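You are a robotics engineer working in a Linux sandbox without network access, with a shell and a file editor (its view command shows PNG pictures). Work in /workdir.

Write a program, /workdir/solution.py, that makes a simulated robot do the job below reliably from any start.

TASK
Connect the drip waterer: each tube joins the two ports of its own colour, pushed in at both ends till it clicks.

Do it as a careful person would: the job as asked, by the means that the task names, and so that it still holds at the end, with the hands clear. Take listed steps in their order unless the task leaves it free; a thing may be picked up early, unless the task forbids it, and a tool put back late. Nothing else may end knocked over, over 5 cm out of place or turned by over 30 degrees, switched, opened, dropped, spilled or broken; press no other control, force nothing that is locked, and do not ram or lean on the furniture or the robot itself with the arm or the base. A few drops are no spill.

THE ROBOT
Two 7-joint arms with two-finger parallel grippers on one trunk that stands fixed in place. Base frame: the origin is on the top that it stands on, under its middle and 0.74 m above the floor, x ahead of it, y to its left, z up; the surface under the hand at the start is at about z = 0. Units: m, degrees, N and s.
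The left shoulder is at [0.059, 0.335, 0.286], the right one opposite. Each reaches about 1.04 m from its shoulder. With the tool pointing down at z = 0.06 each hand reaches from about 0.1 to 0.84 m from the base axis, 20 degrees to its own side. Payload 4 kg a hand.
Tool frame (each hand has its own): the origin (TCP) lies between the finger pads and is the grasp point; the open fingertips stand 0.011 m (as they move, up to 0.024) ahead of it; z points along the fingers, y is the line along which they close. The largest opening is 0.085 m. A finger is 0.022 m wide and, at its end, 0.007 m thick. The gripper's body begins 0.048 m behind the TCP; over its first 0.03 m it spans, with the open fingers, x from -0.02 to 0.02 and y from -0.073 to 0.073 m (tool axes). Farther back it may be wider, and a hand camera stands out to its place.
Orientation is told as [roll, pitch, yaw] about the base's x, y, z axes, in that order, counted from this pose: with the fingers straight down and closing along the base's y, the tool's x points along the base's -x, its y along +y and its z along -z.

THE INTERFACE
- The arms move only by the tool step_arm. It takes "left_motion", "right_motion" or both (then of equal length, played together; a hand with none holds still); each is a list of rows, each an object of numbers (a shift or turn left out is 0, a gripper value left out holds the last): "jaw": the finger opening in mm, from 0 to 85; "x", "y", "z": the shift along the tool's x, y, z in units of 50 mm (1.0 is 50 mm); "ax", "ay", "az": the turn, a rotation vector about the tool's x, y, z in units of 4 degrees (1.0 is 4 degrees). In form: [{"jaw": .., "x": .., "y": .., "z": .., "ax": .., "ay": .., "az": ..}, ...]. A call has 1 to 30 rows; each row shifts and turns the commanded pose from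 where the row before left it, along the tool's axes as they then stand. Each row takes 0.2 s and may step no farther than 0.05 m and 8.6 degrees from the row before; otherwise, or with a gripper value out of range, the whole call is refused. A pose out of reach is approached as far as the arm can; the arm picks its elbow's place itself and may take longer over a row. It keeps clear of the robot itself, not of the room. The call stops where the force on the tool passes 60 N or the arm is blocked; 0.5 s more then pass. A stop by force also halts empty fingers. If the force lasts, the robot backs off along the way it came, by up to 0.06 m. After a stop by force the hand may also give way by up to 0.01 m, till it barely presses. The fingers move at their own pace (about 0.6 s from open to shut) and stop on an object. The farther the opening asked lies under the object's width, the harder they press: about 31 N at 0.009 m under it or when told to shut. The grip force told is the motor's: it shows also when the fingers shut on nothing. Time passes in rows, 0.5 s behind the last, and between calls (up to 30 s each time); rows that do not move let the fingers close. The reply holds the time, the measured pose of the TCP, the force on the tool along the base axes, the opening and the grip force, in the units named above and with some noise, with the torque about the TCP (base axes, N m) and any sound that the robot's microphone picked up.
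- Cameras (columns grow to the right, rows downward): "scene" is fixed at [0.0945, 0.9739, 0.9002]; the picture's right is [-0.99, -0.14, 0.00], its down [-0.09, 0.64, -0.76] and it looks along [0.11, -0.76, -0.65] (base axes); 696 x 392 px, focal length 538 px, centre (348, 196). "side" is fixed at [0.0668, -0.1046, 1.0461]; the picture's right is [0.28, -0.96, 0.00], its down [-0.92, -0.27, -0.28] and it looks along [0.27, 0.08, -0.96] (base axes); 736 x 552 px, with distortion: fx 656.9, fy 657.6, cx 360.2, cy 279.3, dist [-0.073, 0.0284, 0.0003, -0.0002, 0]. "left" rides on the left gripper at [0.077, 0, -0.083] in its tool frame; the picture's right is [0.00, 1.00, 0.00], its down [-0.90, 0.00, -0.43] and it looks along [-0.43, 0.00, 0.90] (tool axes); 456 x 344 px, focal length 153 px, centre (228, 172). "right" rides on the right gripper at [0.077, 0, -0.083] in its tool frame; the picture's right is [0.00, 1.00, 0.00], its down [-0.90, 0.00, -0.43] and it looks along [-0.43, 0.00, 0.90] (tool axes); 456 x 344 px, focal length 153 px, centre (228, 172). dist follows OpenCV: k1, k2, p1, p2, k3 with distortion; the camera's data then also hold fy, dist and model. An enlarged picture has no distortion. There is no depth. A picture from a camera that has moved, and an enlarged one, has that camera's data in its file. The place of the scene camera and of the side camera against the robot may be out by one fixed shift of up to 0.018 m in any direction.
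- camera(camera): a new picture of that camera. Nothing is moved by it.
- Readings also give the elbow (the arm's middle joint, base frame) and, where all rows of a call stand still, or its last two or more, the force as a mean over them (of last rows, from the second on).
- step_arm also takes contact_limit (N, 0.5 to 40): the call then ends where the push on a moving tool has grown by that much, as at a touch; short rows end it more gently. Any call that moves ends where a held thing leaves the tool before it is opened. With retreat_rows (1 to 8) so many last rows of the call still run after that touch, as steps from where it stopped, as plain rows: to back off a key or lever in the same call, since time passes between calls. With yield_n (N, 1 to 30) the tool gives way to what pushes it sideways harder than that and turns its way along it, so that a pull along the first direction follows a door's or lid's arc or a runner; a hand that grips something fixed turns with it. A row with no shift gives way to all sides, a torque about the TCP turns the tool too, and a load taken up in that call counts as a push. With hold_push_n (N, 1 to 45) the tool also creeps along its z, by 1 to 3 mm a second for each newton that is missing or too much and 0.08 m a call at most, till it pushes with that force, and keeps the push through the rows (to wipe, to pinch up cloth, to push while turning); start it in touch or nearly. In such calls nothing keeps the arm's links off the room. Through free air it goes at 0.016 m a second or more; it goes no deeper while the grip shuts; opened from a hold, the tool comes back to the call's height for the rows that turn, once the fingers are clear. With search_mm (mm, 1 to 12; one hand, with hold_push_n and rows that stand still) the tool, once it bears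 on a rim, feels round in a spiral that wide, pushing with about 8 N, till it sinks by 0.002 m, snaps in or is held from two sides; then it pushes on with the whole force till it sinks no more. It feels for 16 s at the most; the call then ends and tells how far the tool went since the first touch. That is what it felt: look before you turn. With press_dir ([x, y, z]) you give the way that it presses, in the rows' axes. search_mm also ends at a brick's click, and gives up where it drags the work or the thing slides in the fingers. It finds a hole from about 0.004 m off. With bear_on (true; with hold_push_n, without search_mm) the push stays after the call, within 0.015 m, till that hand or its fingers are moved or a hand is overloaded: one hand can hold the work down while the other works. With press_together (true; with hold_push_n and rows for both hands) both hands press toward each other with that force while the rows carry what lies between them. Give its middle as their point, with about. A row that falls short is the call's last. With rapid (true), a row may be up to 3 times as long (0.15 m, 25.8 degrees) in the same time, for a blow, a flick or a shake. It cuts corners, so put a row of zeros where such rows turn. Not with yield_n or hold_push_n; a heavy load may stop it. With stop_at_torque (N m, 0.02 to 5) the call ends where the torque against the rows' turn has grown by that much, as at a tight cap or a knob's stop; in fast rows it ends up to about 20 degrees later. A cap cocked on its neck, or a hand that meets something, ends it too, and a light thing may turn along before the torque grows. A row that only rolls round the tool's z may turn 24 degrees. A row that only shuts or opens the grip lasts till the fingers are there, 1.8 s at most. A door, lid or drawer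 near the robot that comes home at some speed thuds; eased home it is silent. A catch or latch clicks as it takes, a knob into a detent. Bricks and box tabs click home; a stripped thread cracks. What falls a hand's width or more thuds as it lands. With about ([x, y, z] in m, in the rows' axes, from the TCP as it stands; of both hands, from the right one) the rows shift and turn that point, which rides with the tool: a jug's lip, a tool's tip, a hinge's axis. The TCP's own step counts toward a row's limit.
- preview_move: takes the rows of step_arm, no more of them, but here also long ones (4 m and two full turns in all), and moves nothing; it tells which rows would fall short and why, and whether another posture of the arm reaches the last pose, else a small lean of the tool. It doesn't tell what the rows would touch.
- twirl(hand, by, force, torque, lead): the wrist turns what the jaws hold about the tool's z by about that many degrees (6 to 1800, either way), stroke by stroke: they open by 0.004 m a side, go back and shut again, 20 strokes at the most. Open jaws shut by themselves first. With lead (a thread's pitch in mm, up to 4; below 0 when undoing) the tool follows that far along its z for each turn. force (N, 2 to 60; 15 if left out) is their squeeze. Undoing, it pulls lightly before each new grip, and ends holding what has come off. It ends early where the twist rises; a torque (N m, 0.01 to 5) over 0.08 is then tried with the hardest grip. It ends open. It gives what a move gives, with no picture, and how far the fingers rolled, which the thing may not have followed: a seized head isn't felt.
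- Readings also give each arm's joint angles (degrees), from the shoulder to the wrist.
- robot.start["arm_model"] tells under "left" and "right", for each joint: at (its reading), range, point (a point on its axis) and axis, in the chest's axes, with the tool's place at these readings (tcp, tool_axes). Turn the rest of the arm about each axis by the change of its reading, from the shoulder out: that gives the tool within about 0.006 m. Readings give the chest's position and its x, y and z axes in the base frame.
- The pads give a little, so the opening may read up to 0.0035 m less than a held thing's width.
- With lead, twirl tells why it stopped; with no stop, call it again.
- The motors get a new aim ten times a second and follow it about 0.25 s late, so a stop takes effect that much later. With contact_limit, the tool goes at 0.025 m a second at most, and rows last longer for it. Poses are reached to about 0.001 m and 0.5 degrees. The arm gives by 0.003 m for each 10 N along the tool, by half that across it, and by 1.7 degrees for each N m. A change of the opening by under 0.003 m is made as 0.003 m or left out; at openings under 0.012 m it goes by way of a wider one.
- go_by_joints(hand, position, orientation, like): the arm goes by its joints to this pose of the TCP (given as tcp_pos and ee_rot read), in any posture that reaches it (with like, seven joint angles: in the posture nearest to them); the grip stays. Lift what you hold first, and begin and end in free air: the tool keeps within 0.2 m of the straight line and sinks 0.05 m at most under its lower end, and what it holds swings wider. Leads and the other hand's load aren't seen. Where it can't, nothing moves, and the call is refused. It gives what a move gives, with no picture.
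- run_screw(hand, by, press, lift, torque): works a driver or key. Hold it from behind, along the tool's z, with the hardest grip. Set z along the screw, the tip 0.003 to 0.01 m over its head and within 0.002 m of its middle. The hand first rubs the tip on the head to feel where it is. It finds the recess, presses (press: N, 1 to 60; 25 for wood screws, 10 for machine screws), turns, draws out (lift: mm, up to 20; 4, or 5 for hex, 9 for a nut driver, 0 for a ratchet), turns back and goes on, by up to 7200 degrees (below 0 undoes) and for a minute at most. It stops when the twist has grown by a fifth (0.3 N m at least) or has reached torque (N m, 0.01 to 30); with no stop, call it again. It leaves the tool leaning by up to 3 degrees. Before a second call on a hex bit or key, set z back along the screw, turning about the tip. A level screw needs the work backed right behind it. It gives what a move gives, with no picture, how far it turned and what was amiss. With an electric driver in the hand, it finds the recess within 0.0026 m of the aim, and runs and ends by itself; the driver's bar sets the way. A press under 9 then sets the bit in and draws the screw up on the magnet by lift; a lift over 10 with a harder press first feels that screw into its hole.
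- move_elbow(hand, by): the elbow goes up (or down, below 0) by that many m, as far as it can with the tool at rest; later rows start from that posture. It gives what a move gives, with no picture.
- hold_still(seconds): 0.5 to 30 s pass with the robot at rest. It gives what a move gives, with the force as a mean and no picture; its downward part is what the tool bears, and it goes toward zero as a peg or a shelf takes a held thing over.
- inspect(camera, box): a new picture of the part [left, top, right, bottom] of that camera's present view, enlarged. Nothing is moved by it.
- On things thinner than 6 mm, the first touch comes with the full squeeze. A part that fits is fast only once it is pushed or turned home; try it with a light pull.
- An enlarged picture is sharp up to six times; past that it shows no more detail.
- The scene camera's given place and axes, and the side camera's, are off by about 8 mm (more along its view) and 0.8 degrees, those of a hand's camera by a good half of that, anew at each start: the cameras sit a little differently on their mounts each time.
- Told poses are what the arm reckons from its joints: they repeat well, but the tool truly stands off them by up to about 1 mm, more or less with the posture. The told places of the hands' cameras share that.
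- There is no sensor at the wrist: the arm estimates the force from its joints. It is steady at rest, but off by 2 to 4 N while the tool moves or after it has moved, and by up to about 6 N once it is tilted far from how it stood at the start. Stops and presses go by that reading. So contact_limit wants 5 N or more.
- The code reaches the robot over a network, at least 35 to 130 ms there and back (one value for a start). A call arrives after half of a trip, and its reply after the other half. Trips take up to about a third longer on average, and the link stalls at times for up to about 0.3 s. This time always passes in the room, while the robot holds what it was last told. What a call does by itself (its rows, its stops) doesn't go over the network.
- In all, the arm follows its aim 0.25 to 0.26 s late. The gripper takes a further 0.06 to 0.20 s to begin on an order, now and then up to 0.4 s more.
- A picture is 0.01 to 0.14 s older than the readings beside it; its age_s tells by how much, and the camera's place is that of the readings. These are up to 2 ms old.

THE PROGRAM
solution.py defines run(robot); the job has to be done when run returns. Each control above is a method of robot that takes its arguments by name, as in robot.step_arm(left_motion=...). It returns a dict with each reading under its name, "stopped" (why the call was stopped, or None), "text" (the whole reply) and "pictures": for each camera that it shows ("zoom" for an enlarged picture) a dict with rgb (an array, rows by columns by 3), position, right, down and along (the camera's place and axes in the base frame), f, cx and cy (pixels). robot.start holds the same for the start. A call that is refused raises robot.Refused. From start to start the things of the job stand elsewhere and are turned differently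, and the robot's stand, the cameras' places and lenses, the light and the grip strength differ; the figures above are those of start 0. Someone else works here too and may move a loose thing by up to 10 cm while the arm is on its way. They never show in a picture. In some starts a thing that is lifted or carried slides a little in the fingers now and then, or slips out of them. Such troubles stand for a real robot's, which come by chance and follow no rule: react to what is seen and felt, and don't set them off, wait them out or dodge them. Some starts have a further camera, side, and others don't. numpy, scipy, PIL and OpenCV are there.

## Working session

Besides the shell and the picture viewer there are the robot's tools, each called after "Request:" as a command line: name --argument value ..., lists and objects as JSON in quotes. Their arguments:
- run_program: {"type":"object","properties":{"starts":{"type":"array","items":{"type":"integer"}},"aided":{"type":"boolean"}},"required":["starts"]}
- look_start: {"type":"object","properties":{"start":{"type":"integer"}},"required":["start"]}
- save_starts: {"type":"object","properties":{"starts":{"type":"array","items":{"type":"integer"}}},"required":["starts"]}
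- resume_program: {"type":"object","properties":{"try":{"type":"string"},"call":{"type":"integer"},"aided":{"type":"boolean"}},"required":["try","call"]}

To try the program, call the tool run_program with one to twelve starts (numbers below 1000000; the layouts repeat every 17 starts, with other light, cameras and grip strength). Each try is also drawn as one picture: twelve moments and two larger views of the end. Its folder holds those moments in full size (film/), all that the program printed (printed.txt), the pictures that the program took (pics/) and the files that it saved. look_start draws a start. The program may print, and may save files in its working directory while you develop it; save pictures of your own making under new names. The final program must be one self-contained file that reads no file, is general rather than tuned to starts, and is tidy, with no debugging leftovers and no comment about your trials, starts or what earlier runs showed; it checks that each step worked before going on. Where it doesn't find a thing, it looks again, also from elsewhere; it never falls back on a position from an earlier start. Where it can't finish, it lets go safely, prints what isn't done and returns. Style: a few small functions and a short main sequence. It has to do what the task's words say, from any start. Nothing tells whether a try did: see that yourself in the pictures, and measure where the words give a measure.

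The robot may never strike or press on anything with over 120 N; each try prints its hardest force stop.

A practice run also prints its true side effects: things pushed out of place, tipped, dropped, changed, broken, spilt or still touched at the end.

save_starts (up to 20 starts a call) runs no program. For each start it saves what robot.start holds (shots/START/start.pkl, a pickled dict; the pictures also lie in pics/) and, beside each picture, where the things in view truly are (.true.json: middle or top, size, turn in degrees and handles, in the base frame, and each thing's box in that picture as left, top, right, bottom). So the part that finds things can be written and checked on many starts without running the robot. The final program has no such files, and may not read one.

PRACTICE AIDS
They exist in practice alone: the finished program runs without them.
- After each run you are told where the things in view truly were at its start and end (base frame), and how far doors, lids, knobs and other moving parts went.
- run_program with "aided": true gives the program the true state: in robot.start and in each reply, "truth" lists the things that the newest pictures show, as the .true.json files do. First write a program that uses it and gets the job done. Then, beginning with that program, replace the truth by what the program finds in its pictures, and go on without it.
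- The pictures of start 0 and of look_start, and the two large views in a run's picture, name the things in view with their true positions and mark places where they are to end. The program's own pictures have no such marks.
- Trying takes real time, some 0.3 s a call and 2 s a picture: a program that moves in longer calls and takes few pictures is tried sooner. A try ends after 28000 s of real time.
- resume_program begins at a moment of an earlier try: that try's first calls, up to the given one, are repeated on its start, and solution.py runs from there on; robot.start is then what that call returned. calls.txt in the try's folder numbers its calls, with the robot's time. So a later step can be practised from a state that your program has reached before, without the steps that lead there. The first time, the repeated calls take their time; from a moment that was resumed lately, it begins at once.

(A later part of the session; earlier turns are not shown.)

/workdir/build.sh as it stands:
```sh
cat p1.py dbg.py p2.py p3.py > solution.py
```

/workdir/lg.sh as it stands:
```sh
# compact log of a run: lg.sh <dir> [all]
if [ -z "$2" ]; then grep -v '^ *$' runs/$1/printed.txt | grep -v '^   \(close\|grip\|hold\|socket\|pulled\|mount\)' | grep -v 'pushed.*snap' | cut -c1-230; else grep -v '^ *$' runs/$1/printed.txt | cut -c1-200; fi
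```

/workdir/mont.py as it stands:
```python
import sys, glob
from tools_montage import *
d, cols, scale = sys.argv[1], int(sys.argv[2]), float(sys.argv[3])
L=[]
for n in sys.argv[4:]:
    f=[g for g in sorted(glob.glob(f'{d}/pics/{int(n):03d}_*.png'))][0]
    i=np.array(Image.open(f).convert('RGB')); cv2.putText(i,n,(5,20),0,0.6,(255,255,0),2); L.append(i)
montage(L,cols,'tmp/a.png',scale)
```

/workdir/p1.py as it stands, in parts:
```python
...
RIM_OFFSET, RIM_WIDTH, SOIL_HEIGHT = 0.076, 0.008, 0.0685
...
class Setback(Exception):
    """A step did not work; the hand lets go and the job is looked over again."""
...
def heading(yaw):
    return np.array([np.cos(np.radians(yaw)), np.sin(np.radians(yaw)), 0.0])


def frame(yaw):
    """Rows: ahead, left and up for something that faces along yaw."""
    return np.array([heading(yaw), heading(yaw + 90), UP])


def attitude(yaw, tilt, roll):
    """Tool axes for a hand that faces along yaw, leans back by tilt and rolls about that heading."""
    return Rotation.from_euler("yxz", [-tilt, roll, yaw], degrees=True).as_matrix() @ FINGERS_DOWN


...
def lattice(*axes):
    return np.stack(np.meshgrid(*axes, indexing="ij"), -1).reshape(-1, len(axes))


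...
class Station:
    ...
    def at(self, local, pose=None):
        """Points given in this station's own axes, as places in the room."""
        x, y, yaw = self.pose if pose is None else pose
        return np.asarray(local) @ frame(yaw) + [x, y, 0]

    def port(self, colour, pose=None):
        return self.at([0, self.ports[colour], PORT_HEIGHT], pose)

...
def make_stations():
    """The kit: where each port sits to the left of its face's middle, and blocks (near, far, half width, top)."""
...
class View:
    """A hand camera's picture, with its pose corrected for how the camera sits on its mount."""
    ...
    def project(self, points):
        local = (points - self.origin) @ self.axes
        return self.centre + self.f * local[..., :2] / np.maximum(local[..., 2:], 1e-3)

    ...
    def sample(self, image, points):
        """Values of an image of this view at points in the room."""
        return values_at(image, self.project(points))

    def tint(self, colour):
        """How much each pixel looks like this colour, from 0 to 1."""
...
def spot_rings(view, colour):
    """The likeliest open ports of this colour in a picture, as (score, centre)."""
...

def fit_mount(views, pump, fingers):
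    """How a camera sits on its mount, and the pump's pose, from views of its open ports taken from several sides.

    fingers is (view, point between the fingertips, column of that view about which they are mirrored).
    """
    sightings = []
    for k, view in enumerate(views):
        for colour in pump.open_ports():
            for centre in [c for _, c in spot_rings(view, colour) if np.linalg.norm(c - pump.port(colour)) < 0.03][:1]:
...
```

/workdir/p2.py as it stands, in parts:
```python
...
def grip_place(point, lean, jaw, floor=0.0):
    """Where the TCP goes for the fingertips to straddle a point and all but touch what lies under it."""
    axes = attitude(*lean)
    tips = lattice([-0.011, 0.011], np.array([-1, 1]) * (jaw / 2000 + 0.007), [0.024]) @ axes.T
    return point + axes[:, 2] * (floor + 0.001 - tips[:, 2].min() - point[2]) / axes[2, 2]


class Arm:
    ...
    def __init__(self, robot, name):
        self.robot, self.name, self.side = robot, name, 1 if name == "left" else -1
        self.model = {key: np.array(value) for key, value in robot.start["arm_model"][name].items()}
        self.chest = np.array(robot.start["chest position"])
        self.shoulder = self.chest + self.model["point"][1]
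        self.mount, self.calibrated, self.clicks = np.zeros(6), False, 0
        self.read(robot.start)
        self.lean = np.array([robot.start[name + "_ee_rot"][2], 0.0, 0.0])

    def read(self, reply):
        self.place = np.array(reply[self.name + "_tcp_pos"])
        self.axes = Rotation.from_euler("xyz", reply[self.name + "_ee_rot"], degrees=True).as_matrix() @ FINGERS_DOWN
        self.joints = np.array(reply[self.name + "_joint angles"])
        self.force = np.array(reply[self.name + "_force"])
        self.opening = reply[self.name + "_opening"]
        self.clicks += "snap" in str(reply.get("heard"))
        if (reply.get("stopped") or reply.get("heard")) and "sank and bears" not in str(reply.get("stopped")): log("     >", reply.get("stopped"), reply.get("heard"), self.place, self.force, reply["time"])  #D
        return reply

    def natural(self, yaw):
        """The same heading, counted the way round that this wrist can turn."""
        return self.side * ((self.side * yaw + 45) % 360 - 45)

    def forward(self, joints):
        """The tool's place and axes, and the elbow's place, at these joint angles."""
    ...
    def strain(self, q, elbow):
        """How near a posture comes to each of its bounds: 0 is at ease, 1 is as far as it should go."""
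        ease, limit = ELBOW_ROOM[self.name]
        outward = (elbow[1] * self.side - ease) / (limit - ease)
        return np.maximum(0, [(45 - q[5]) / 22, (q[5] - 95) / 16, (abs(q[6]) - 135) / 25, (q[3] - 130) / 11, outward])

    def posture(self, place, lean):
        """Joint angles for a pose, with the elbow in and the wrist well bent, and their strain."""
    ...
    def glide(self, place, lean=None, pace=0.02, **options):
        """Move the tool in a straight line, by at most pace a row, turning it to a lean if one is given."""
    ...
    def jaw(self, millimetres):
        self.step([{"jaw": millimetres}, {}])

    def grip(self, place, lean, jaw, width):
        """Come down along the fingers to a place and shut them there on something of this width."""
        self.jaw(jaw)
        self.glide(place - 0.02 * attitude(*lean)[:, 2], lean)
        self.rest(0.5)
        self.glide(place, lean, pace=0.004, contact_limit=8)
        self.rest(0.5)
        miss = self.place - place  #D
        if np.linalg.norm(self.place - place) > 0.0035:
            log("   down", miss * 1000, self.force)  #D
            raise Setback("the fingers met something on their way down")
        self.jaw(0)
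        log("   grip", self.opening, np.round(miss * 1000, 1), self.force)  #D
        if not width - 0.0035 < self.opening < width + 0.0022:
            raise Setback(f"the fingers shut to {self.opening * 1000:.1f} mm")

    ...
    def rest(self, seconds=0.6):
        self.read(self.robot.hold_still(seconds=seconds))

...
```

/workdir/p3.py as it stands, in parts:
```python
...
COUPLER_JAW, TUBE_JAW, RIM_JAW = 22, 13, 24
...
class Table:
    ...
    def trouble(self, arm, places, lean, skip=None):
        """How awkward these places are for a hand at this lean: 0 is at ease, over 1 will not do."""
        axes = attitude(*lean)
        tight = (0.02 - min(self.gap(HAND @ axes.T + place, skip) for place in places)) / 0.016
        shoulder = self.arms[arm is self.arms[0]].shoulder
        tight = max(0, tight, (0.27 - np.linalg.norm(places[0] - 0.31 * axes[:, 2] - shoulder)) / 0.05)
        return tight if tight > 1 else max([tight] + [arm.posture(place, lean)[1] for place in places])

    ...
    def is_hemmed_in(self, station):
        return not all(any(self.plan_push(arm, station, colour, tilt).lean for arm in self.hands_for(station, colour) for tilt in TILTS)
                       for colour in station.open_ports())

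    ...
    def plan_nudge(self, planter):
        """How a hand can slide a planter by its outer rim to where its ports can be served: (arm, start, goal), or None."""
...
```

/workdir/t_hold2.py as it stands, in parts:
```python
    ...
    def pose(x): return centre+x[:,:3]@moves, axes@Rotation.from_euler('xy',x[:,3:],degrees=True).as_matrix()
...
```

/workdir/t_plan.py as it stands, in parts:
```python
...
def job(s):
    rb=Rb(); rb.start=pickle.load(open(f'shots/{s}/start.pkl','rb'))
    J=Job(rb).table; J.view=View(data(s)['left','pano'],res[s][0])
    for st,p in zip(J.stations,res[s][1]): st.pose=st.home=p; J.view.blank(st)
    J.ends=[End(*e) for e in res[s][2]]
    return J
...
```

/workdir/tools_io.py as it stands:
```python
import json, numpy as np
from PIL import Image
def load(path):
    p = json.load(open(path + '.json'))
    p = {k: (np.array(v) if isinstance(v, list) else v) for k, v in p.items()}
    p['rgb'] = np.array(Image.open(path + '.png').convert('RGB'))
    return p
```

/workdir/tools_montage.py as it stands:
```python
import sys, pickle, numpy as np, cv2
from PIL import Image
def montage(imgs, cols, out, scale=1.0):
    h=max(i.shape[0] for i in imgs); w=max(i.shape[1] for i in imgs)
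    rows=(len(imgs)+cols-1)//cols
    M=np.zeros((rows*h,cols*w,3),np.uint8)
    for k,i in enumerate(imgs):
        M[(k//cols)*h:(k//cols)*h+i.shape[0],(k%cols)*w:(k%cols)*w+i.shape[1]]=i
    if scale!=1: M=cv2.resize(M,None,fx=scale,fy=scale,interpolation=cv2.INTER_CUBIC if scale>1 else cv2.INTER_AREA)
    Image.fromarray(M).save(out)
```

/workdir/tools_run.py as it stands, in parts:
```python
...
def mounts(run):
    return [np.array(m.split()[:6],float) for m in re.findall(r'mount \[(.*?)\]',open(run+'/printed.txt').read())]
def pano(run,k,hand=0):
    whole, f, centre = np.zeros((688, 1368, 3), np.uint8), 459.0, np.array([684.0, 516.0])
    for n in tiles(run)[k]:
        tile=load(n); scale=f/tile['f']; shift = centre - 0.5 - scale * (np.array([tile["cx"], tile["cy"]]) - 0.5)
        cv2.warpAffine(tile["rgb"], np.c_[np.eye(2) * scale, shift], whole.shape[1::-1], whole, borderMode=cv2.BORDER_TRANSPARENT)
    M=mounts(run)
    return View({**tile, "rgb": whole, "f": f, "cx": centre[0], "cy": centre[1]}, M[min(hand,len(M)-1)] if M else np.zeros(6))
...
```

View /workdir/tmp/a.png

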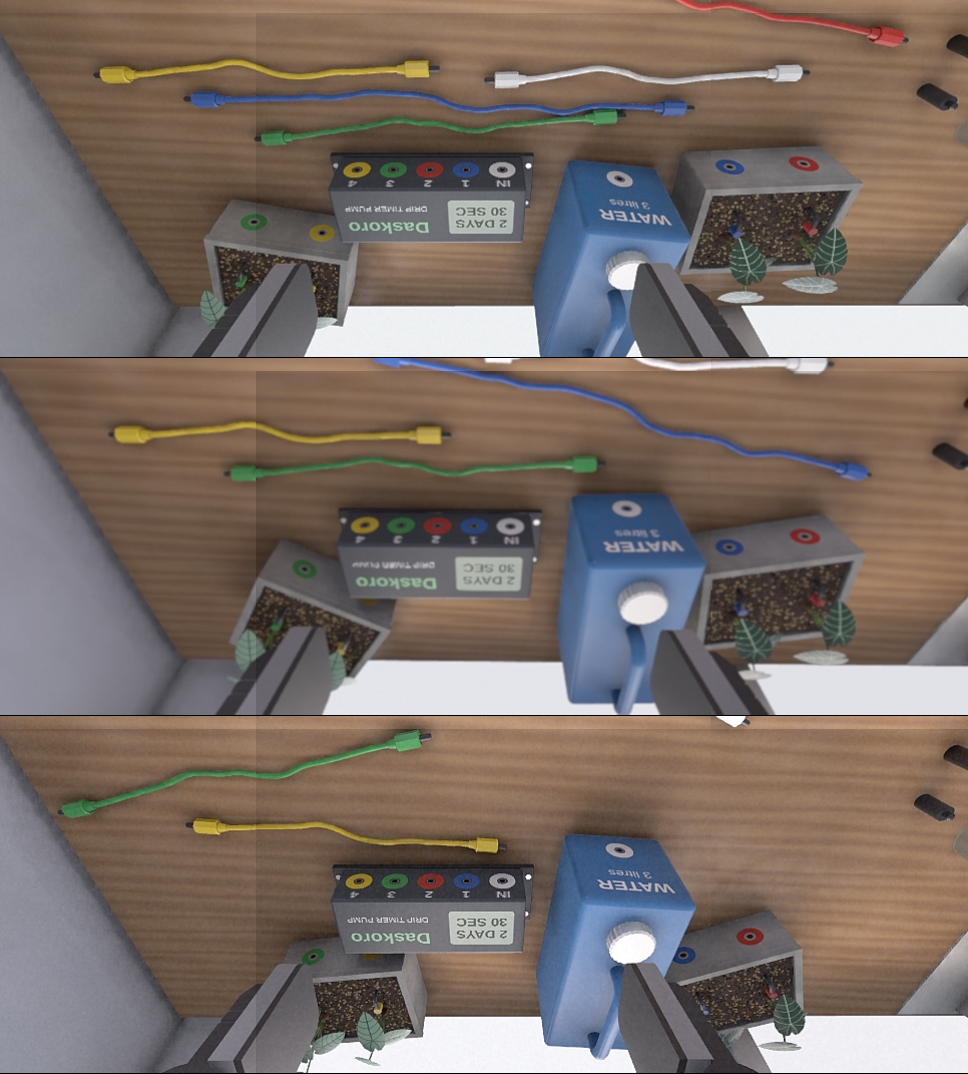

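```bash
cd /workdir && cat > t_leaf.py <<'EOF'
from tools_run import *
m=mounts('runs/015_start36')
V=[View(load(f'runs/016_start36/pics/{n}_zoom'),m[1]) for n in (102,106,109)]
def tri(px):
    A=np.zeros((3,3));b=np.zeros(3)
    for v,p in zip(V,px):
        d=v.axes@np.r_[(np.array(p)-v.centre)/v.f,1]; d/=np.linalg.norm(d); P=np.eye(3)-np.outer(d,d); A+=P;b+=P@v.origin
    x=np.linalg.solve(A,b)
    return (x-[0.5667,-0.2324,0])@frame(-13.0864).T, [np.round(v.project(x)-p) for v,p in zip(V,px)]
print('outer leaf tip',tri([(195,162),(651-456,185),(1113-912,180)]))
print('outer leaf base',tri([(232,238),(692-456,235),(1130-912,236)]))
print('inner leaf tip',tri([(352,145),(805-456,169),(1258-912,193)]))
print('inner leaf base',tri([(362,228),(805-456,224),(1232-912,243)]))
print('green dripper',tri([(235,162),(690-456,152),(1146-912,150)]))
print('corner',tri([(177,86),(629-456,94),(1116-912,75)]))
EOF
python t_leaf.py; cat > t_rim.py <<'EOF'
from t_plan import *
log=lambda *a:0
for s in (2,7,16):
    J=job(s)
    for pl in J.stations[2:]:
        if J.is_hemmed_in(pl):
            J.plan_nudge(pl); arm=J.arms[int(pl.pose[1]<0)]
            print(s,pl.name,pl.pose,J.goal)
            for turn in 0,180:
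                row=[]
                for tilt in (0,5,10,15,20,25):
                    t=tilt if turn==0 else -tilt
                    rim=[0.023,arm.side*RIM_OFFSET,SOIL_HEIGHT]
                    r=[]
                    for p in (pl.pose,J.goal):
                        lean=(arm.natural(p[2]+turn),t,0); place=grip_place(pl.at(rim,p),lean,RIM_JAW,SOIL_HEIGHT)
                        r.append(J.trouble(arm,[place],lean,pl))
                    row.append("%d: %.2f/%.2f"%(t,*r))
                    if tilt==15: q=arm.posture(place,lean)[0]; info=(q.round(),arm.strain(q,arm.forward(q)[2]).round(2))
                print('  ',turn,' | '.join(row),*info)
EOF
python t_rim.py | grep -v "nudge"
```

```text
outer leaf tip (array([ 0.037 , -0.0662,  0.1152]), [array([-2.,  1.]), array([-0.,  0.]), array([ 2., -1.])])
outer leaf base (array([ 0.076 , -0.0402,  0.1377]), [array([ 3., -1.]), array([-2.,  1.]), array([-1., -0.])])
inner leaf tip (array([0.0277, 0.0328, 0.1073]), [array([-0., -0.]), array([1., 0.]), array([-1., -0.])])
inner leaf base (array([0.0739, 0.04  , 0.1303]), [array([ 2., -1.]), array([-1.,  1.]), array([-1., -1.])])
green dripper (array([ 0.0525, -0.0404,  0.0846]), [array([-1.,  0.]), array([ 0., -1.]), array([0., 1.])])
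corner (array([ 0.004 , -0.0817,  0.0635]), [array([-1.,  1.]), array([-1., -4.]), array([1., 4.])])
2 right planter [  0.566   -0.2329 -13.2079] [  0.566   -0.2749 -13.2079]
   0 0: 0.84/1.19 | 5: 0.66/1.06 | 10: 0.45/0.85 | 15: 0.77/0.87 | 20: 1.01/1.23 | 25: 1.10/1.37 [ -8.  34. -11. 108.  22.  26. 148.] [0.87 0.   0.53 0.   0.39]
   180 0: 0.01/0.02 | -5: 0.13/0.16 | -10: 0.47/0.53 | -15: 0.78/0.90 | -20: 1.01/1.23 | -25: 1.10/1.37 [ -6.  33.  -7. 108.  17.  25. -28.] [0.9  0.   0.   0.   0.09]
7 right planter [  0.5664  -0.1803 -30.269 ] [ 0.558  -0.2479 -6.269 ]
   0 0: 0.00/1.21 | 5: 0.05/1.09 | 10: 0.17/0.91 | 15: 0.23/0.87 | 20: 0.20/1.23 | 25: 0.11/1.37 [ -9.  34. -15. 108.  24.  26. 150.] [0.86 0.   0.62 0.   0.44]
   180 0: 0.00/0.01 | -5: 0.05/0.15 | -10: 0.17/0.53 | -15: 0.23/0.90 | -20: 0.20/1.24 | -25: 0.07/1.37 [ -6.  34. -10. 108.  19.  25. -25.] [0.9  0.   0.   0.   0.09]
16 left planter [ 0.5798  0.2929 23.2118] [ 0.5769  0.3435 15.2118]
   0 0: 0.24/0.59 | 5: 0.15/0.55 | 10: 0.23/0.51 | 15: 0.36/0.47 | 20: 0.32/0.51 | 25: 0.41/0.60 [-35.  41. -39. 104.  49.  36. 132.] [0.41 0.   0.   0.   0.41]
   180 0: 0.01/0.59 | -5: 0.07/0.55 | -10: 0.23/0.51 | -15: 0.33/0.47 | -20: 0.59/0.54 | -25: 0.36/0.61 [-34.  41. -38. 104.  49.  36. -48.] [0.42 0.   0.   0.   0.41]
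16 right planter [ 0.5903 -0.1743  7.2123] [ 0.5934 -0.2295 19.2123]
   0 0: 1.10/6.22 | 5: 1.04/6.27 | 10: 0.93/6.30 | 15: 0.74/6.18 | 20: 0.91/5.87 | 25: 1.26/5.76 [-11.  42. -23.  94.  28.  33. 172.] [0.54 0.   1.48 0.   1.  ]
   180 0: 0.00/0.00 | -5: 0.00/0.00 | -10: 0.17/0.16 | -15: 0.57/0.57 | -20: 0.94/0.94 | -25: 1.26/1.57 [-4. 40. -8. 93.  1. 33. 17.] [0.57 0.   0.   0.   0.01]
```

```bash
cd /workdir && sh lg.sh 015_start46 | cut -c1-170 | sed -n 1,75p
```

```text
   canister at [  0.4669   0.1547 -13.2445] was None 
   left planter at [0.5043 0.3193 2.918 ] was None 
   right planter at [ 0.5083 -0.2885 -1.9631] was None 
connect white [0.351  0.3673] to canister left [99. 28.  0.]
connect white [0.3957 0.0488] to pump right [-57.  28.   8.]
   pushed [-2.5  2.2  0.2] [-2.2  0.7 -0.5] None ): it sank and bears again, or is held fro [ 36.  44. -27. 105.  69.  41.  70.]
   pushed [-1.   0.6 -2. ] [-8.4 -0.3 -1.7] None  [ 36.  46. -28. 103.  66.  43.  74.]
   trouble: the white coupler did not click home
   rest at [0.4  0.06] 0 0.22
Setback: the white coupler did not click home
   left planter at [0.4987 0.3223 3.3426] was [0.5043 0.3193 2.918 ] 
connect white [0.3757 0.0388] to pump right [-37.  28.   0.]
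     > stopped in row 5 (right hand): the force on the tool changed by as much as was asked; the commanded pose now lies on the row's line, as far along as the tool got N
   down [-1.1605  1.6318  2.9451] [-1.3 -0.3  2.6]
Setback: the fingers met something on their way down
   no plan for white [0.3705 0.0309] -42 pump right
   no plan for white [0.3705 0.0309] -42 pump left
   rest at [0.4  0.04] -42 0.1
shift white [0.3705 0.0309] -42 left [0.3113 0.1308] [73.  0.  0.] 0.003
     > stopped in row 6 (left hand): the force on the tool changed by as much as was asked; the commanded pose now lies on the row's line, as far along as the tool got No
   left planter at [0.504  0.3191 2.8302] was [0.4987 0.3223 3.3426] 
   no plan for white [0.3628 0.0144] -79 pump right
   no plan for white [0.3628 0.0144] -79 pump left
   rest at [0.38 0.04] -79 0.07
shift white [0.3628 0.0144] -79 left [0.3339 0.1358] [96. 10.  0.] 0.003
   weak survey ['pump', 'left planter', 'right planter'] []
   no plan for white [0.3646 0.0362] -65 pump left
   no plan for white [0.3646 0.0362] -65 pump right
   rest at [0.4  0.06] -35 0.15
shift white [0.3646 0.0362] -65 left [0.3205 0.1308] [100.  10.   0.] 0.003
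   weak survey ['pump', 'left planter', 'right planter'] [('green', ([0.337 , 0.0934]), 139, (0.53)), ('green', ([0.337 , 0.0934]), 139, (0.53))]
connect white [0.4053 0.0516] to pump left [-38.  22.   8.]
     > stopped in row 6 (left hand): the force on the tool changed by as much as was asked; the commanded pose now lies on the row's line, as far along as the tool got No
   down [-1.807   0.0519  3.7785] [-0.1 -0.7  2.5]
Setback: the fingers met something on their way down
   weak survey ['pump', 'left planter', 'right planter'] [('green', ([0.3381, 0.0914]), 136, (0.53)), ('green', ([0.3381, 0.0914]), 136, (0.53)), ('green', ([0.3381, 0.09
   no plan for white [0.4047 0.0507] -31 pump left
   no plan for white [0.4047 0.0507] -31 pump right
   rest at [0.38 0.12] -31 0.12
shift white [0.4047 0.0507] -31 left [0.3262 0.1184] [119.   0.   0.] 0.003
     > stopped in row 4 (left hand): the force on the tool changed by as much as was asked; the commanded pose now lies on the row's line, as far along as the tool got No
   no plan for yellow [ 0.2786 -0.0518] 124 pump left
connect yellow [ 0.3751 -0.3377] to right planter right [-85.  22.   0.]
   left planter at [0.4989 0.3226 3.3451] was [0.504  0.3191 2.8302] 
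connect yellow [ 0.2797 -0.0591] to pump left [119.  16.   0.]
   left planter at [0.5042 0.3195 2.8583] was [0.4989 0.3226 3.3451] 
   no plan for blue [0.2887 0.2108] 91 left planter left
connect blue [ 0.2153 -0.2685] to pump right [-91.  28.  -8.]
   left planter at [0.4988 0.3226 3.3467] was [0.5042 0.3195 2.8583] 
   no plan for blue [0.2869 0.2187] 79 left planter left
   no plan for blue [0.2869 0.2187] 79 left planter right
   rest at [0.3  0.08] 79 0.18
shift blue [0.2869 0.2187] 79 right [0.2803 0.1844] [-101.    0.    0.] 0.003
     > None thud [ 0.4199 -0.1396  0.3799] [-0.3  1.8 -0.3] 793.1
   weak survey ['pump', 'left planter', 'right planter'] [('blue', ([ 0.6117, -0.0325]), 160, (0.73)), ('red', ([ 0.4669, -0.001 ]), 41, (0.58)), ('red', ([0.4638, 0.0174
connect blue [ 0.6117 -0.0325] to left planter left [160.  10.   0.]
     fly left [  0.5834   0.0977   0.33   118.0269  15.       0.    ] strain 3.31 [ 31.  50.  12.  27.   0. 114.  40.]
     fly left [  0.6149  -0.0336   0.21   159.5404  10.       0.    ] strain 5.21 [ 33.  69.   9.   5. -11. 112. -12.]
Setback: the coupler does not lie as it seemed to
     fly left [  0.6171  -0.0347   0.21   159.5404  10.       0.    ] strain 5.72 [ 33.  69.  20.   5. -22. 112. -11.]
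   left planter at [0.5042 0.319  2.89  ] was [0.4988 0.3226 3.3467] 
   weak survey ['pump', 'left planter', 'right planter'] [('red', ([ 0.4675, -0.0004]), 39, (0.58))]
   no plan for green [0.3136 0.1687] 121 pump left
   no plan for green [ 0.4066 -0.1801] -84 right planter right
   no plan for green [0.3136 0.1687] 121 pump right
   no plan for green [ 0.4066 -0.1801] -84 right planter left
   rest at [0.3  0.14] 121 0.09
shift green [0.3136 0.1687] 121 left [0.362  0.0871] [116.  10.   0.] 0.003
   weak survey ['pump', 'left planter', 'right planter'] [('red', ([ 0.4669, -0.0013]), 40, (0.59))]
connect green [0.3153 0.1418] to pump left [112.  16.   0.]
   weak survey ['pump', 'left planter', 'right planter'] [('red', ([0.4657, 0.0128]), 74, (0.62))]
connect green [ 0.4208 -0.3198] to right planter right [-58.  22.   0.]
   left planter at [0.4985 0.3225 3.4025] was [0.5042 0.319  2.89  ] 
   weak survey ['pump', 'left planter'] [('red', ([0.4601, 0.0142]), 86, (0.73))]
   no plan for red [0.4536 0.0225] 68 pump right
```

```bash
cd /workdir && python tools_run.py runs/015_start46 3 0 2 3 4 5 6 7 8 9 10 11 -1
```

```text
(no output)
```

View /workdir/tmp/a.png

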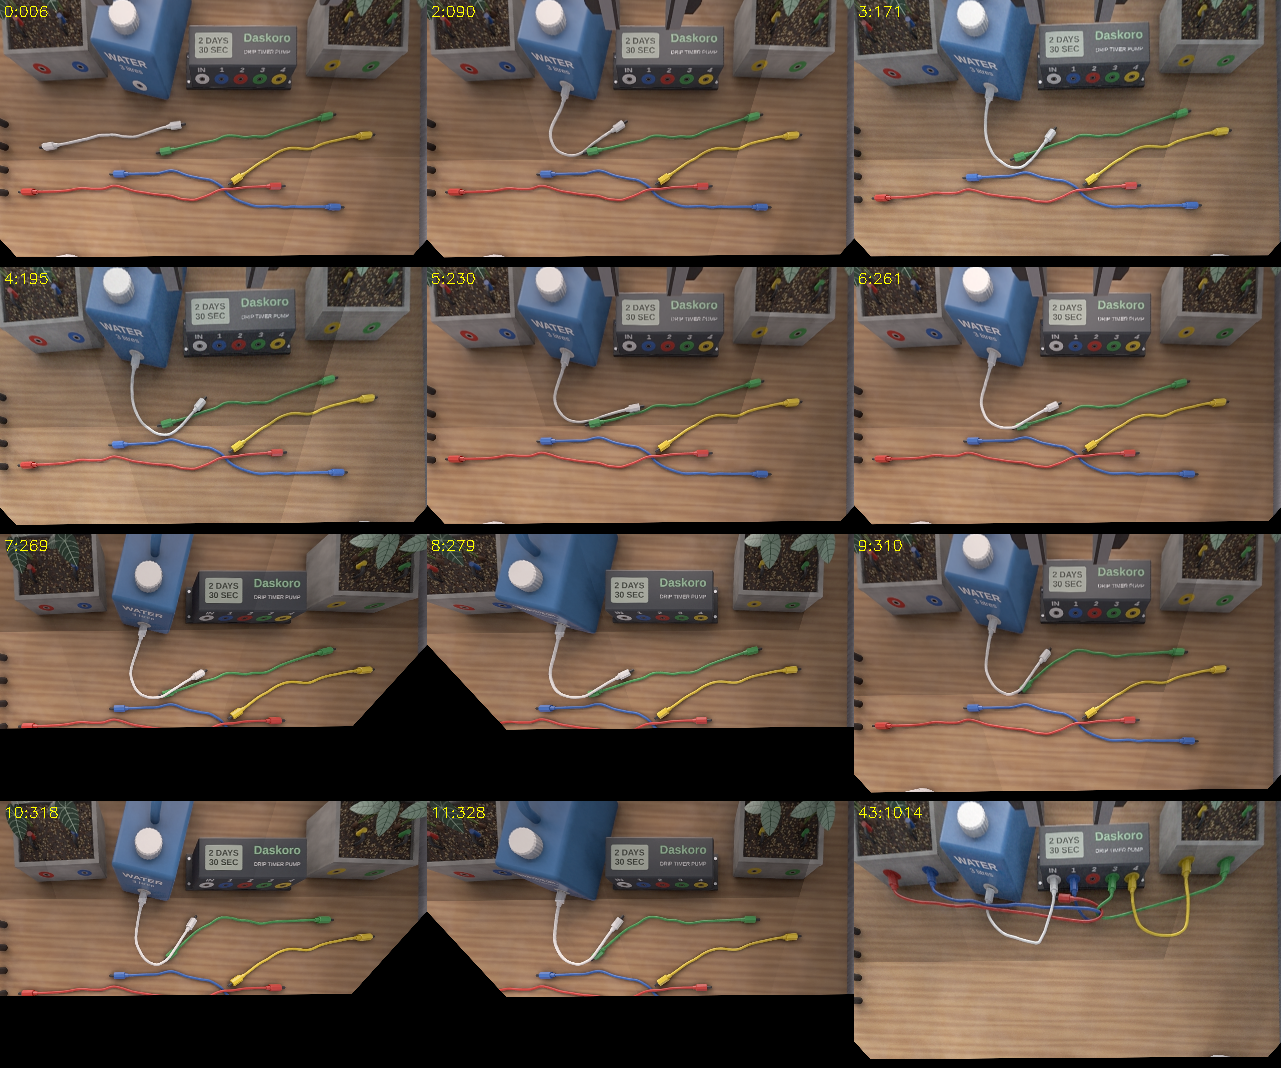

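```bash
cd /workdir && sh lg.sh 015_start46 all | sed -n 6,32p | cut -c1-150; ls runs/015_start46/pics | grep zoom.png | awk -F_ '$1>=96 && $1<171' | tr '\n' ' '
```

```text
   close [-1.8075 -0.6866] 0.2 0.96
   grip 0.0148 [0.2 0.2 0.1] [-1.9 -0.4 -0.1]
   hold [-0.5  0.7  0.8  0.1  0.6] 0.83
   hold [ 0.8 -0.2 -0.9 -0.3 -0.1] 0.73
   socket [-0.    0.25  0.  ] 0.92 0.99
   pushed [-0.5 -0.1  1.2] [-1.6 -0.7 -0.4] snap : it sank and bears again, or is held from [ 38.  40. -15. 128.  89.  43.  68.]
   pulled 0.1 5.1
connect white [0.3957 0.0488] to pump right [-57.  28.   8.]
   mount [ 0.001  -0.0004  0.0023 -0.003  -0.0028  0.0103  0.4784 -0.0531  0.3747] 25 0.00033184755491219375
   close [-2.9742  2.4037] 0.8 0.95
   grip 0.016 [-0.3 -0.3  0.2] [-1.8  0.1  1.6]
   hold [  0.2   0.5  -0.5 -18.6   0.5] 0.72
   hold [  0.2  -0.9   0.9 -15.9  -0.1] 0.68
   socket [0. 0. 0.] 0.95 1.0
   pushed [-2.5  2.2  0.2] [-2.2  0.7 -0.5] None ): it sank and bears again, or is held fro [ 36.  44. -27. 105.  69.  41.  70.]
   pushed [-1.   0.6 -2. ] [-8.4 -0.3 -1.7] None  [ 36.  46. -28. 103.  66.  43.  74.]
   pulled 0.1 -3.3
   trouble: the white coupler did not click home
   rest at [0.4  0.06] 0 0.22
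Setback: the white coupler did not click home
   left planter at [0.4987 0.3223 3.3426] was [0.5043 0.3193 2.918 ] 
connect white [0.3757 0.0388] to pump right [-37.  28.   0.]
   close [-0.8335 -0.8298] 2.0 0.91
     > stopped in row 5 (right hand): the force on the tool changed by as much as was asked; the commanded pose now lies on the row's line, as far alo
   down [-1.1605  1.6318  2.9451] [-1.3 -0.3  2.6]
Setback: the fingers met something on their way down
   no plan for white [0.3705 0.0309] -42 pump right
106_zoom.png 110_zoom.png 114_zoom.png 118_zoom.png 121_zoom.png 125_zoom.png 134_zoom.png 142_zoom.png 149_zoom.png 150_zoom.png 159_zoom.png 
```

```bash
cd /workdir && python mont.py runs/015_start46 3 1.0 134 142 149 150 159; sed -n 150,160p runs/015_start46/calls.txt
```

```text
150 241.4 s step_arm
151 242.9 s go_by_joints
152 244.2 s hold_still
153 244.3 s inspect
154 245.7 s step_arm
155 247.0 s step_arm
156 248.3 s hold_still
157 250.5 s step_arm
158 251.6 s hold_still
159 252.9 s step_arm
160 253.8 s step_arm
```

View /workdir/tmp/a.png

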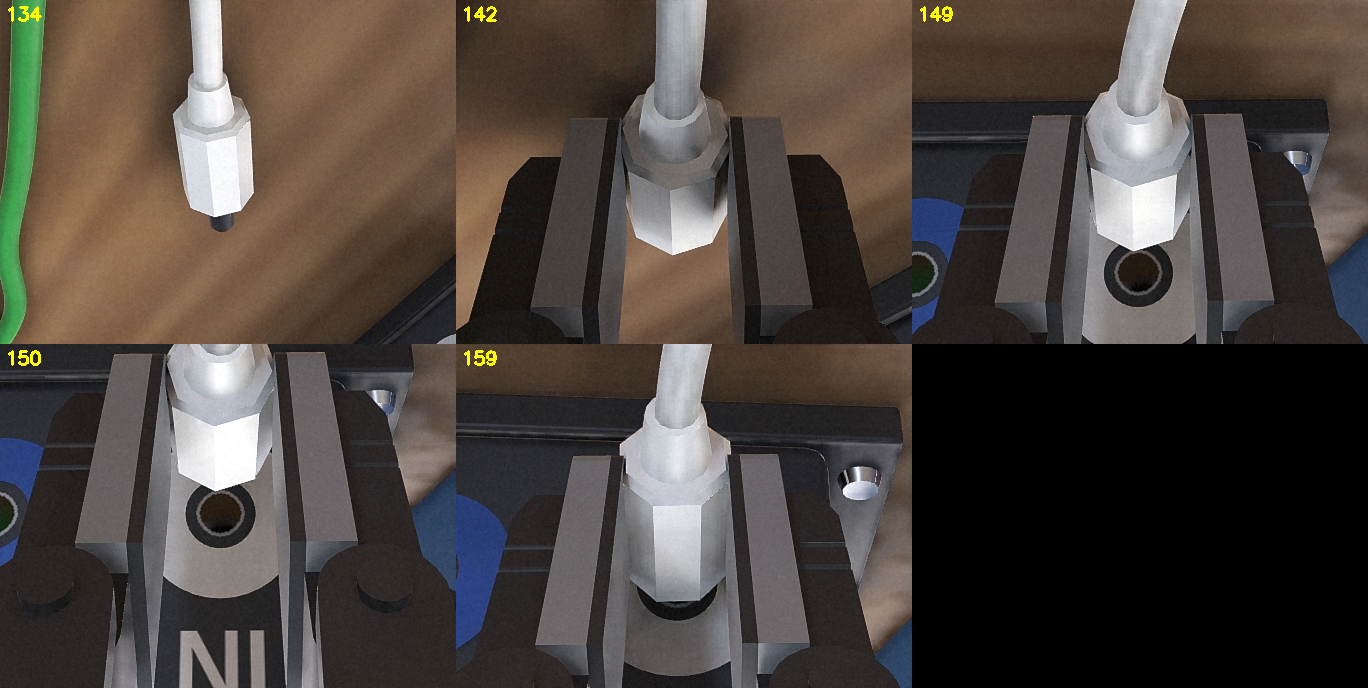

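```bash
cd /workdir && cat > t_corner.py <<'EOF'
import re,glob,sys
import numpy as np
rows=[]
for f in sorted(sum([glob.glob(f'runs/{n}_*/printed.txt') for n in sys.argv[1:]],[])):
    for blk in re.split(r'\n(?=connect|shift)',open(f).read()):
        if not blk.startswith('connect') or 'pushed' not in blk: continue
        head=blk.split('\n')[0]
        lean=np.array(re.findall(r'\[([^\]]*)\]',head)[-1].split(),float)
        op=float(re.search(r'grip (\S+)',blk)[1])
        H=[np.array(h.split(),float) for h in re.findall(r'hold \[(.*?)\]',blk)]
        P=re.findall(r'pushed \[(.*?)\] \[.*?\] (\S+)',blk)
        rows.append((f.split('/')[1],head.split()[1],lean[1],lean[2],op,H[0][3],H[-1][3],H[-1][4],len(H),[p[1] for p in P],P[-1][0],'trouble' in blk))
print(len(rows))
for r in rows:
    if r[4]>0.0152 or abs(r[5])>6 or r[9]!=['snap'] or r[11] or r[8]>2: print(*r)
import collections
print(collections.Counter((r[2],abs(r[3])) for r in rows))
EOF
python t_corner.py 013 015
```

```text
170
013_start19 red 16.0 8.0 0.0151 -6.4 -6.0 0.1 2 ['snap'] 1.2 0.3 1.3 False
013_start19 green 16.0 -15.0 0.0151 9.2 9.5 -0.2 2 ['snap']  1.7 -1.5  1.  False
013_start20 blue 28.0 15.0 0.0151 -13.6 -14.1 -0.2 2 ['None'] -5.8  0.3  0.4 False
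013_start21 blue 28.0 15.0 0.0155 -11.9 -8.8 -1.2 2 ['snap'] 3.9 1.  0.7 False
013_start21 green 16.0 -8.0 0.0151 7.1 5.2 -0.1 2 ['snap']  1.4 -0.2  1.3 False
013_start21 red 16.0 15.0 0.0155 -8.2 -8.6 -0.0 2 ['snap'] 1.9 0.2 0.5 False
013_start22 white 10.0 15.0 0.0153 -12.1 -10.9 -0.9 2 ['snap'] 1.7 0.  0.5 False
013_start22 yellow 22.0 -8.0 0.0153 4.4 5.4 -0.4 2 ['snap'] 2.2 0.1 0.4 False
013_start22 blue 28.0 -8.0 0.0153 4.1 5.2 0.1 2 ['snap']  2.1  0.  -0.3 False
013_start22 green 16.0 15.0 0.0153 -11.2 -9.5 -0.7 2 ['snap']  2.3  0.4 -0.1 False
013_start22 red 28.0 -15.0 0.0153 12.8 14.0 -0.5 2 ['snap'] 5.4 0.4 0.6 False
013_start22 red 10.0 15.0 0.0153 -12.2 -12.4 -0.1 2 ['snap']  2.6  0.3 -0.3 False
013_start24 green 22.0 8.0 0.0153 -5.5 -3.4 -0.4 2 ['snap'] 3.6 0.1 0.2 False
013_start24 green 28.0 -15.0 0.0153 13.5 13.1 -0.1 2 ['None'] -9.6 -0.5  0.5 False
013_start33 yellow 16.0 -15.0 0.0156 7.7 8.2 -0.1 2 ['snap']  1.2 -1.3  0.7 False
013_start33 red 28.0 15.0 0.0156 -14.0 -15.2 0.0 2 ['snap']  3.6  0.4 -0.5 False
013_start33 blue 10.0 -15.0 0.016 20.5 -22.7 0.1 2 ['snap']  1.8 -0.2  0.7 False
013_start33 white 28.0 -15.0 0.0156 13.6 13.4 -0.3 2 ['snap']  2.4 -0.7 -0.1 False
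015_start34 yellow 16.0 0.0 0.0156 9.4 9.0 -0.3 2 ['snap'] 1.  0.1 0.4 False
015_start34 red 28.0 8.0 0.0152 -8.2 -5.8 0.0 2 ['snap']  2.4 -0.1 -0.2 False
015_start36 white 16.0 0.0 0.0159 13.0 5.8 -1.4 2 ['snap'] 0.2 0.2 1.6 False
015_start40 white 28.0 -8.0 0.0152 6.4 4.8 -0.2 2 ['snap']  2.8 -1.   0.1 False
015_start43 yellow 22.0 0.0 0.0153 2.6 3.3 -0.3 2 ['snap']  1.2 -0.1  1.  False
015_start43 blue 16.0 8.0 0.0153 -5.9 -6.0 -0.5 2 ['snap']  2.5  0.1 -0.1 False
015_start43 green 22.0 -8.0 0.0153 4.4 5.3 -0.2 2 ['snap']  2.  -0.1 -0.1 False
015_start45 white 16.0 0.0 0.0161 -18.3 -18.2 0.2 2 ['snap'] 0.9 0.4 0.8 False
015_start45 yellow 16.0 -8.0 0.0161 17.7 18.5 0.5 2 ['snap'] 1.5 0.  1.  False
015_start46 white 28.0 8.0 0.016 -18.6 -15.9 -0.1 2 ['None', 'None'] -1.   0.6 -2.  True
015_start47 yellow 22.0 0.0 0.0148 -0.1 0.3 0.8 4 ['snap'] 1.2 0.8 0.6 False
015_start49 red 10.0 8.0 0.0152 -7.0 -6.0 -0.3 2 ['snap']  1.6 -0.   0.7 False
Counter({(np.float64(16.0), np.float64(0.0)): 54, (np.float64(28.0), np.float64(0.0)): 39, (np.float64(22.0), np.float64(0.0)): 24, (np.float64(16.0), np.float64(8.0)): 12, (np.float64(28.0), np.float64(8.0)): 12, (np.float64(22.0), np.float64(8.0)): 8, (np.float64(28.0), np.float64(15.0)): 6, (np.float64(10.0), np.float64(0.0)): 5, (np.float64(16.0), np.float64(15.0)): 4, (np.float64(10.0), np.float64(15.0)): 3, (np.float64(10.0), np.float64(8.0)): 3})
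```

```bash
cd /workdir && cat runs/013_*/printed.txt runs/015_*/printed.txt | grep '^   socket' | sed 's/[][]/ /g' | awk '{y=$3<0?-$3:$3; z=$4<0?-$4:$4; if (y>2.4||z>2.4||$5<0.7||$6<0.8) print}' ; cat runs/013_*/printed.txt runs/015_*/printed.txt | grep '^   close' | sed 's/[][]/ /g' | awk '{d=sqrt($2*$2+$3*$3); if (d>6||$5<0.85) print}' | head -20; cat runs/015_*/printed.txt | grep Setback | sort | uniq -c; cat runs/015_*/printed.txt | grep -c '^shift'; cat runs/015_*/printed.txt | grep '^shift' | grep -c 0.0075
```

```text
   socket   0.   -0.25  0.    0.98 0.78
   socket  -0.    3.25 -0.5   0.9 1.0
   socket   0.   -2.75  0.25  0.99 1.0
   socket   0.   -2.75  0.5   0.86 1.0
   socket  -0.    3.25  0.    0.87 1.0
   close  -1.7721 -1.4122  1.2 0.81
   close  0. 0.  -159.5 0.0
      1 Setback: the coupler does not lie as it seemed to
     11 Setback: the fingers met something on their way down
      1 Setback: the right arm was stopped: stopped (right hand): the held thing left the tool; the commanded pose is now the measured one
      2 Setback: the tube does not lie as it seemed to
      1 Setback: the white coupler did not click home
83
50
```

```bash
cd /workdir && cp p1.py tmp/p1_015.py && cp p2.py tmp/p2_015.py && cp p3.py tmp/p3_015.py && python - <<'EOF'
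import re
def sub(path, old, new):
    s=open(path).read(); assert s.count(old)==1,(path,s.count(old),old[:60]); open(path,'w').write(s.replace(old,new))

# ---- p1: unplugged test
sub('p1.py','''def fit_mount(views''','''def shows_open(view, station, colour):
    """Whether a port is seen with no coupler standing out of it."""
    plug = -np.outer(np.arange(0.012, 0.031, 0.002), heading(station.pose[2]))
    return any(np.linalg.norm(centre - station.port(colour)) < 0.025 and view.sample(view.tint(colour), centre + plug).mean() < 0.3
               for _, centre in spot_rings(view, colour))


def fit_mount(views''')

# ---- p2: guarded grip, pops
sub('p2.py','''        self.mount, self.calibrated, self.clicks = np.zeros(6), False, 0''','''        self.mount, self.calibrated, self.clicks, self.pops = np.zeros(6), False, 0, 0''')
sub('p2.py','''        self.clicks += "snap" in str(reply.get("heard"))
''','''        self.clicks += "snap" in str(reply.get("heard"))
        self.pops += "pop" in str(reply.get("heard"))
''')
s=open('p2.py').read()
a=s.index('    def grip(self'); b=s.index('        self.jaw(0)')
s=s[:a]+'''    def grip(self, place, lean, jaw, width):
        """Come down along the fingers to a place and shut them there on something of this width."""
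        self.jaw(jaw)
        above = [place - 0.02 * attitude(*lean)[:, 2]] if self.place[2] > place[2] + 0.03 else []
        for aim in above + [place]:
            self.glide(aim, lean, pace=0.004, contact_limit=8)
            self.rest(0.5)
            miss = self.place - aim  #D
            if np.linalg.norm(self.place - aim) > 0.0035:
                log("   down", miss * 1000, self.force)  #D
                raise Setback("the fingers met something on their way down")
'''+s[b:]
open('p2.py','w').write(s)
EOF
sh build.sh; cat > t_open.py <<'EOF'
from tools_run import *
import sys
log=lambda *a:0
for run in sorted(sum([glob.glob(f'runs/{n}_*') for n in sys.argv[1:]],[])):
    t=open(run+'/printed.txt').read()
    if 'open: []' not in t: continue
    S=make_stations(); m=re.findall(r'mount \[(.*?)\]',t)
    S[0].pose=np.array(m[0].split()[6:9],float)
    out=[]
    for k,idx in (1,0),(-1,-1):
        for st in S[1:]:
            st.pose=np.array(re.findall(st.name+r' at \[(.*?)\]',t)[idx].split(),float)
        last=re.findall(r'^(?:connect|shift).*? (left|right) \[',t,re.M)[-1]
        v=pano(run,k,0 if k>0 or last=='left' else 1)
        r=[]
        for st in S:
            for c in st.ports:
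                plug = -np.outer(np.arange(0.012, 0.031, 0.002), heading(st.pose[2]))
                vals=[v.sample(v.tint(c),centre+plug).mean() for _,centre in spot_rings(v,c) if np.linalg.norm(centre-st.port(c))<0.025]
                r.append('%.1f'%min(vals) if vals else ' - ')
        out.append(' '.join(r))
    print(run[5:],' | '.join(out))
EOF
python t_open.py 013 015
```

```text
013_start21 0.0 0.1 0.0 0.0 0.0 0.0 0.0 0.0 0.0 0.0 |  -  1.0 0.0 0.0 0.0  -   -   -   -   - 
013_start22 0.0 0.1 0.0 0.1 0.0 0.0 0.0 0.0 0.0 0.0 |  -   -   -   -  0.0  -   -   -   -   - 
013_start33 0.0 0.0 0.0 0.0 0.0 0.0 0.2 0.5  -  0.0 |  -  0.9 0.8  -  0.0  -  1.0  -   -   - 
015_start34 0.0 0.1 0.0 0.0 0.0 0.0 0.0 0.0 0.0 0.0 | 1.0 1.0  -  0.0  -   -  1.0  -   -   - 
015_start37 0.0 0.1 0.0 0.0 0.0 0.0 0.1 0.2 0.0 0.0 |  -   -   -  0.0 1.0  -   -   -   -   - 
015_start40 0.0 0.1 0.0 0.0 0.0 0.0 0.0 0.0 0.0 0.0 |  -  1.0 1.0  -   -   -   -   -   -   - 
015_start43 0.0 0.1 0.0 0.0 0.0 0.0 0.1 0.1 0.1 0.0 |  -  0.0  -  0.0 0.0  -   -  0.8  -   - 
015_start44 0.0 0.0 0.0 0.0 0.0 0.0 0.0 0.0 0.0 0.0 |  -  1.0  -  0.4 1.0  -  1.0  -   -   - 
015_start45 0.0 0.1 0.0 0.1 0.2 0.0 0.0 0.0 0.0 0.0 |  -   -   -   -  0.2  -   -   -   -   - 
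015_start47 0.0 0.1 0.0 0.0 0.0 0.0 0.0 0.1 0.0 0.0 |  -  0.6 1.0 1.0 0.0  -   -  0.0 1.0  - 
015_start48 0.0 0.1 0.0 0.0 0.0 0.0 0.0 0.0 0.0 0.0 | 1.0 1.0  -   -  0.0  -  1.0  -   -   - 
015_start49 0.0 0.1 0.0 0.0 0.0 0.0 0.1 0.1 0.1 0.0 |  -  1.0 0.0 1.0 0.0  -   -   -   -   - 
```

```bash
cd /workdir && python - <<'EOF'
s=open('t_open.py').read()
s=s.replace("""vals=[v.sample(v.tint(c),centre+plug).mean() for _,centre in spot_rings(v,c) if np.linalg.norm(centre-st.port(c))<0.025]
                r.append('%.1f'%min(vals) if vals else ' - ')""","""vals=[1 for _,centre in spot_rings(v,c) if np.linalg.norm(centre-st.port(c))<0.025]
                pts=st.port(c)+lattice(-np.arange(0.012, 0.031, 0.002),np.arange(-0.006,0.0061,0.002),[0])@frame(st.pose[2])
                r.append('%.1f'%v.sample(v.tint(c),pts).mean()+('o' if vals else ' '))""")
open('t_open.py','w').write(s)
EOF
python t_open.py 013 015
```

```text
013_start21 0.0o 0.0o 0.0o 0.0o 0.0o 0.0o 0.0o 0.0o 0.0o 0.0o | 0.9  0.9o 1.0o 0.9o 1.0o 0.9  1.0  0.9  1.0  0.9 
013_start22 0.0o 0.0o 0.0o 0.0o 0.0o 0.0o 0.0o 0.0o 0.0o 0.0o | 0.9  0.9  1.0  0.9  1.0o 0.9  1.0  1.0  1.0  0.9 
013_start33 0.0o 0.1o 0.0o 0.0o 0.0o 0.0o 0.2o 0.5o 0.0  0.0o | 0.9  0.9o 1.0o 0.9  1.0o 0.9  1.0o 1.0  1.0  0.9 
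015_start34 0.0o 0.0o 0.0o 0.0o 0.0o 0.0o 0.0o 0.0o 0.0o 0.0o | 0.9o 0.9o 1.0  0.9o 1.0  1.0  1.0o 1.0  1.0  0.9 
015_start37 0.0o 0.0o 0.0o 0.0o 0.0o 0.0o 0.1o 0.2o 0.0o 0.0o | 0.9  0.9  0.9  0.9o 1.0o 0.9  1.0  1.0  1.0  0.9 
015_start40 0.0o 0.0o 0.0o 0.0o 0.0o 0.0o 0.0o 0.0o 0.0o 0.0o | 0.9  0.9o 0.9o 0.9  1.0  0.9  1.0  1.0  1.0  0.9 
015_start43 0.0o 0.0o 0.0o 0.0o 0.0o 0.0o 0.1o 0.1o 0.0o 0.0o | 0.9  1.0o 1.0  0.9o 1.0o 1.0  1.0  1.0o 1.0  0.9 
015_start44 0.0o 0.1o 0.0o 0.0o 0.0o 0.0o 0.0o 0.0o 0.0o 0.0o | 0.9  0.9o 1.0  0.9o 1.0o 0.9  1.0o 1.0  1.0  0.9 
015_start45 0.0o 0.0o 0.0o 0.0o 0.1o 0.0o 0.0o 0.0o 0.1o 0.0o | 0.9  0.9  1.0  0.9  1.0o 0.9  1.0  0.9  1.0  1.0 
015_start47 0.0o 0.1o 0.0o 0.0o 0.0o 0.0o 0.1o 0.1o 0.0o 0.0o | 0.9  0.9o 0.9o 0.9o 0.9o 0.9  0.9  0.9o 1.0o 0.9 
015_start48 0.0o 0.0o 0.0o 0.0o 0.0o 0.0o 0.0o 0.0o 0.0o 0.0o | 0.9o 0.9o 1.0  0.9  1.0o 0.9  1.0o 0.9  1.0  0.9 
015_start49 0.0o 0.0o 0.0o 0.0o 0.0o 0.0o 0.1o 0.1o 0.0o 0.0o | 0.9  0.9o 1.0o 0.9o 1.0o 0.9  1.0  1.0  1.0  0.9 
```

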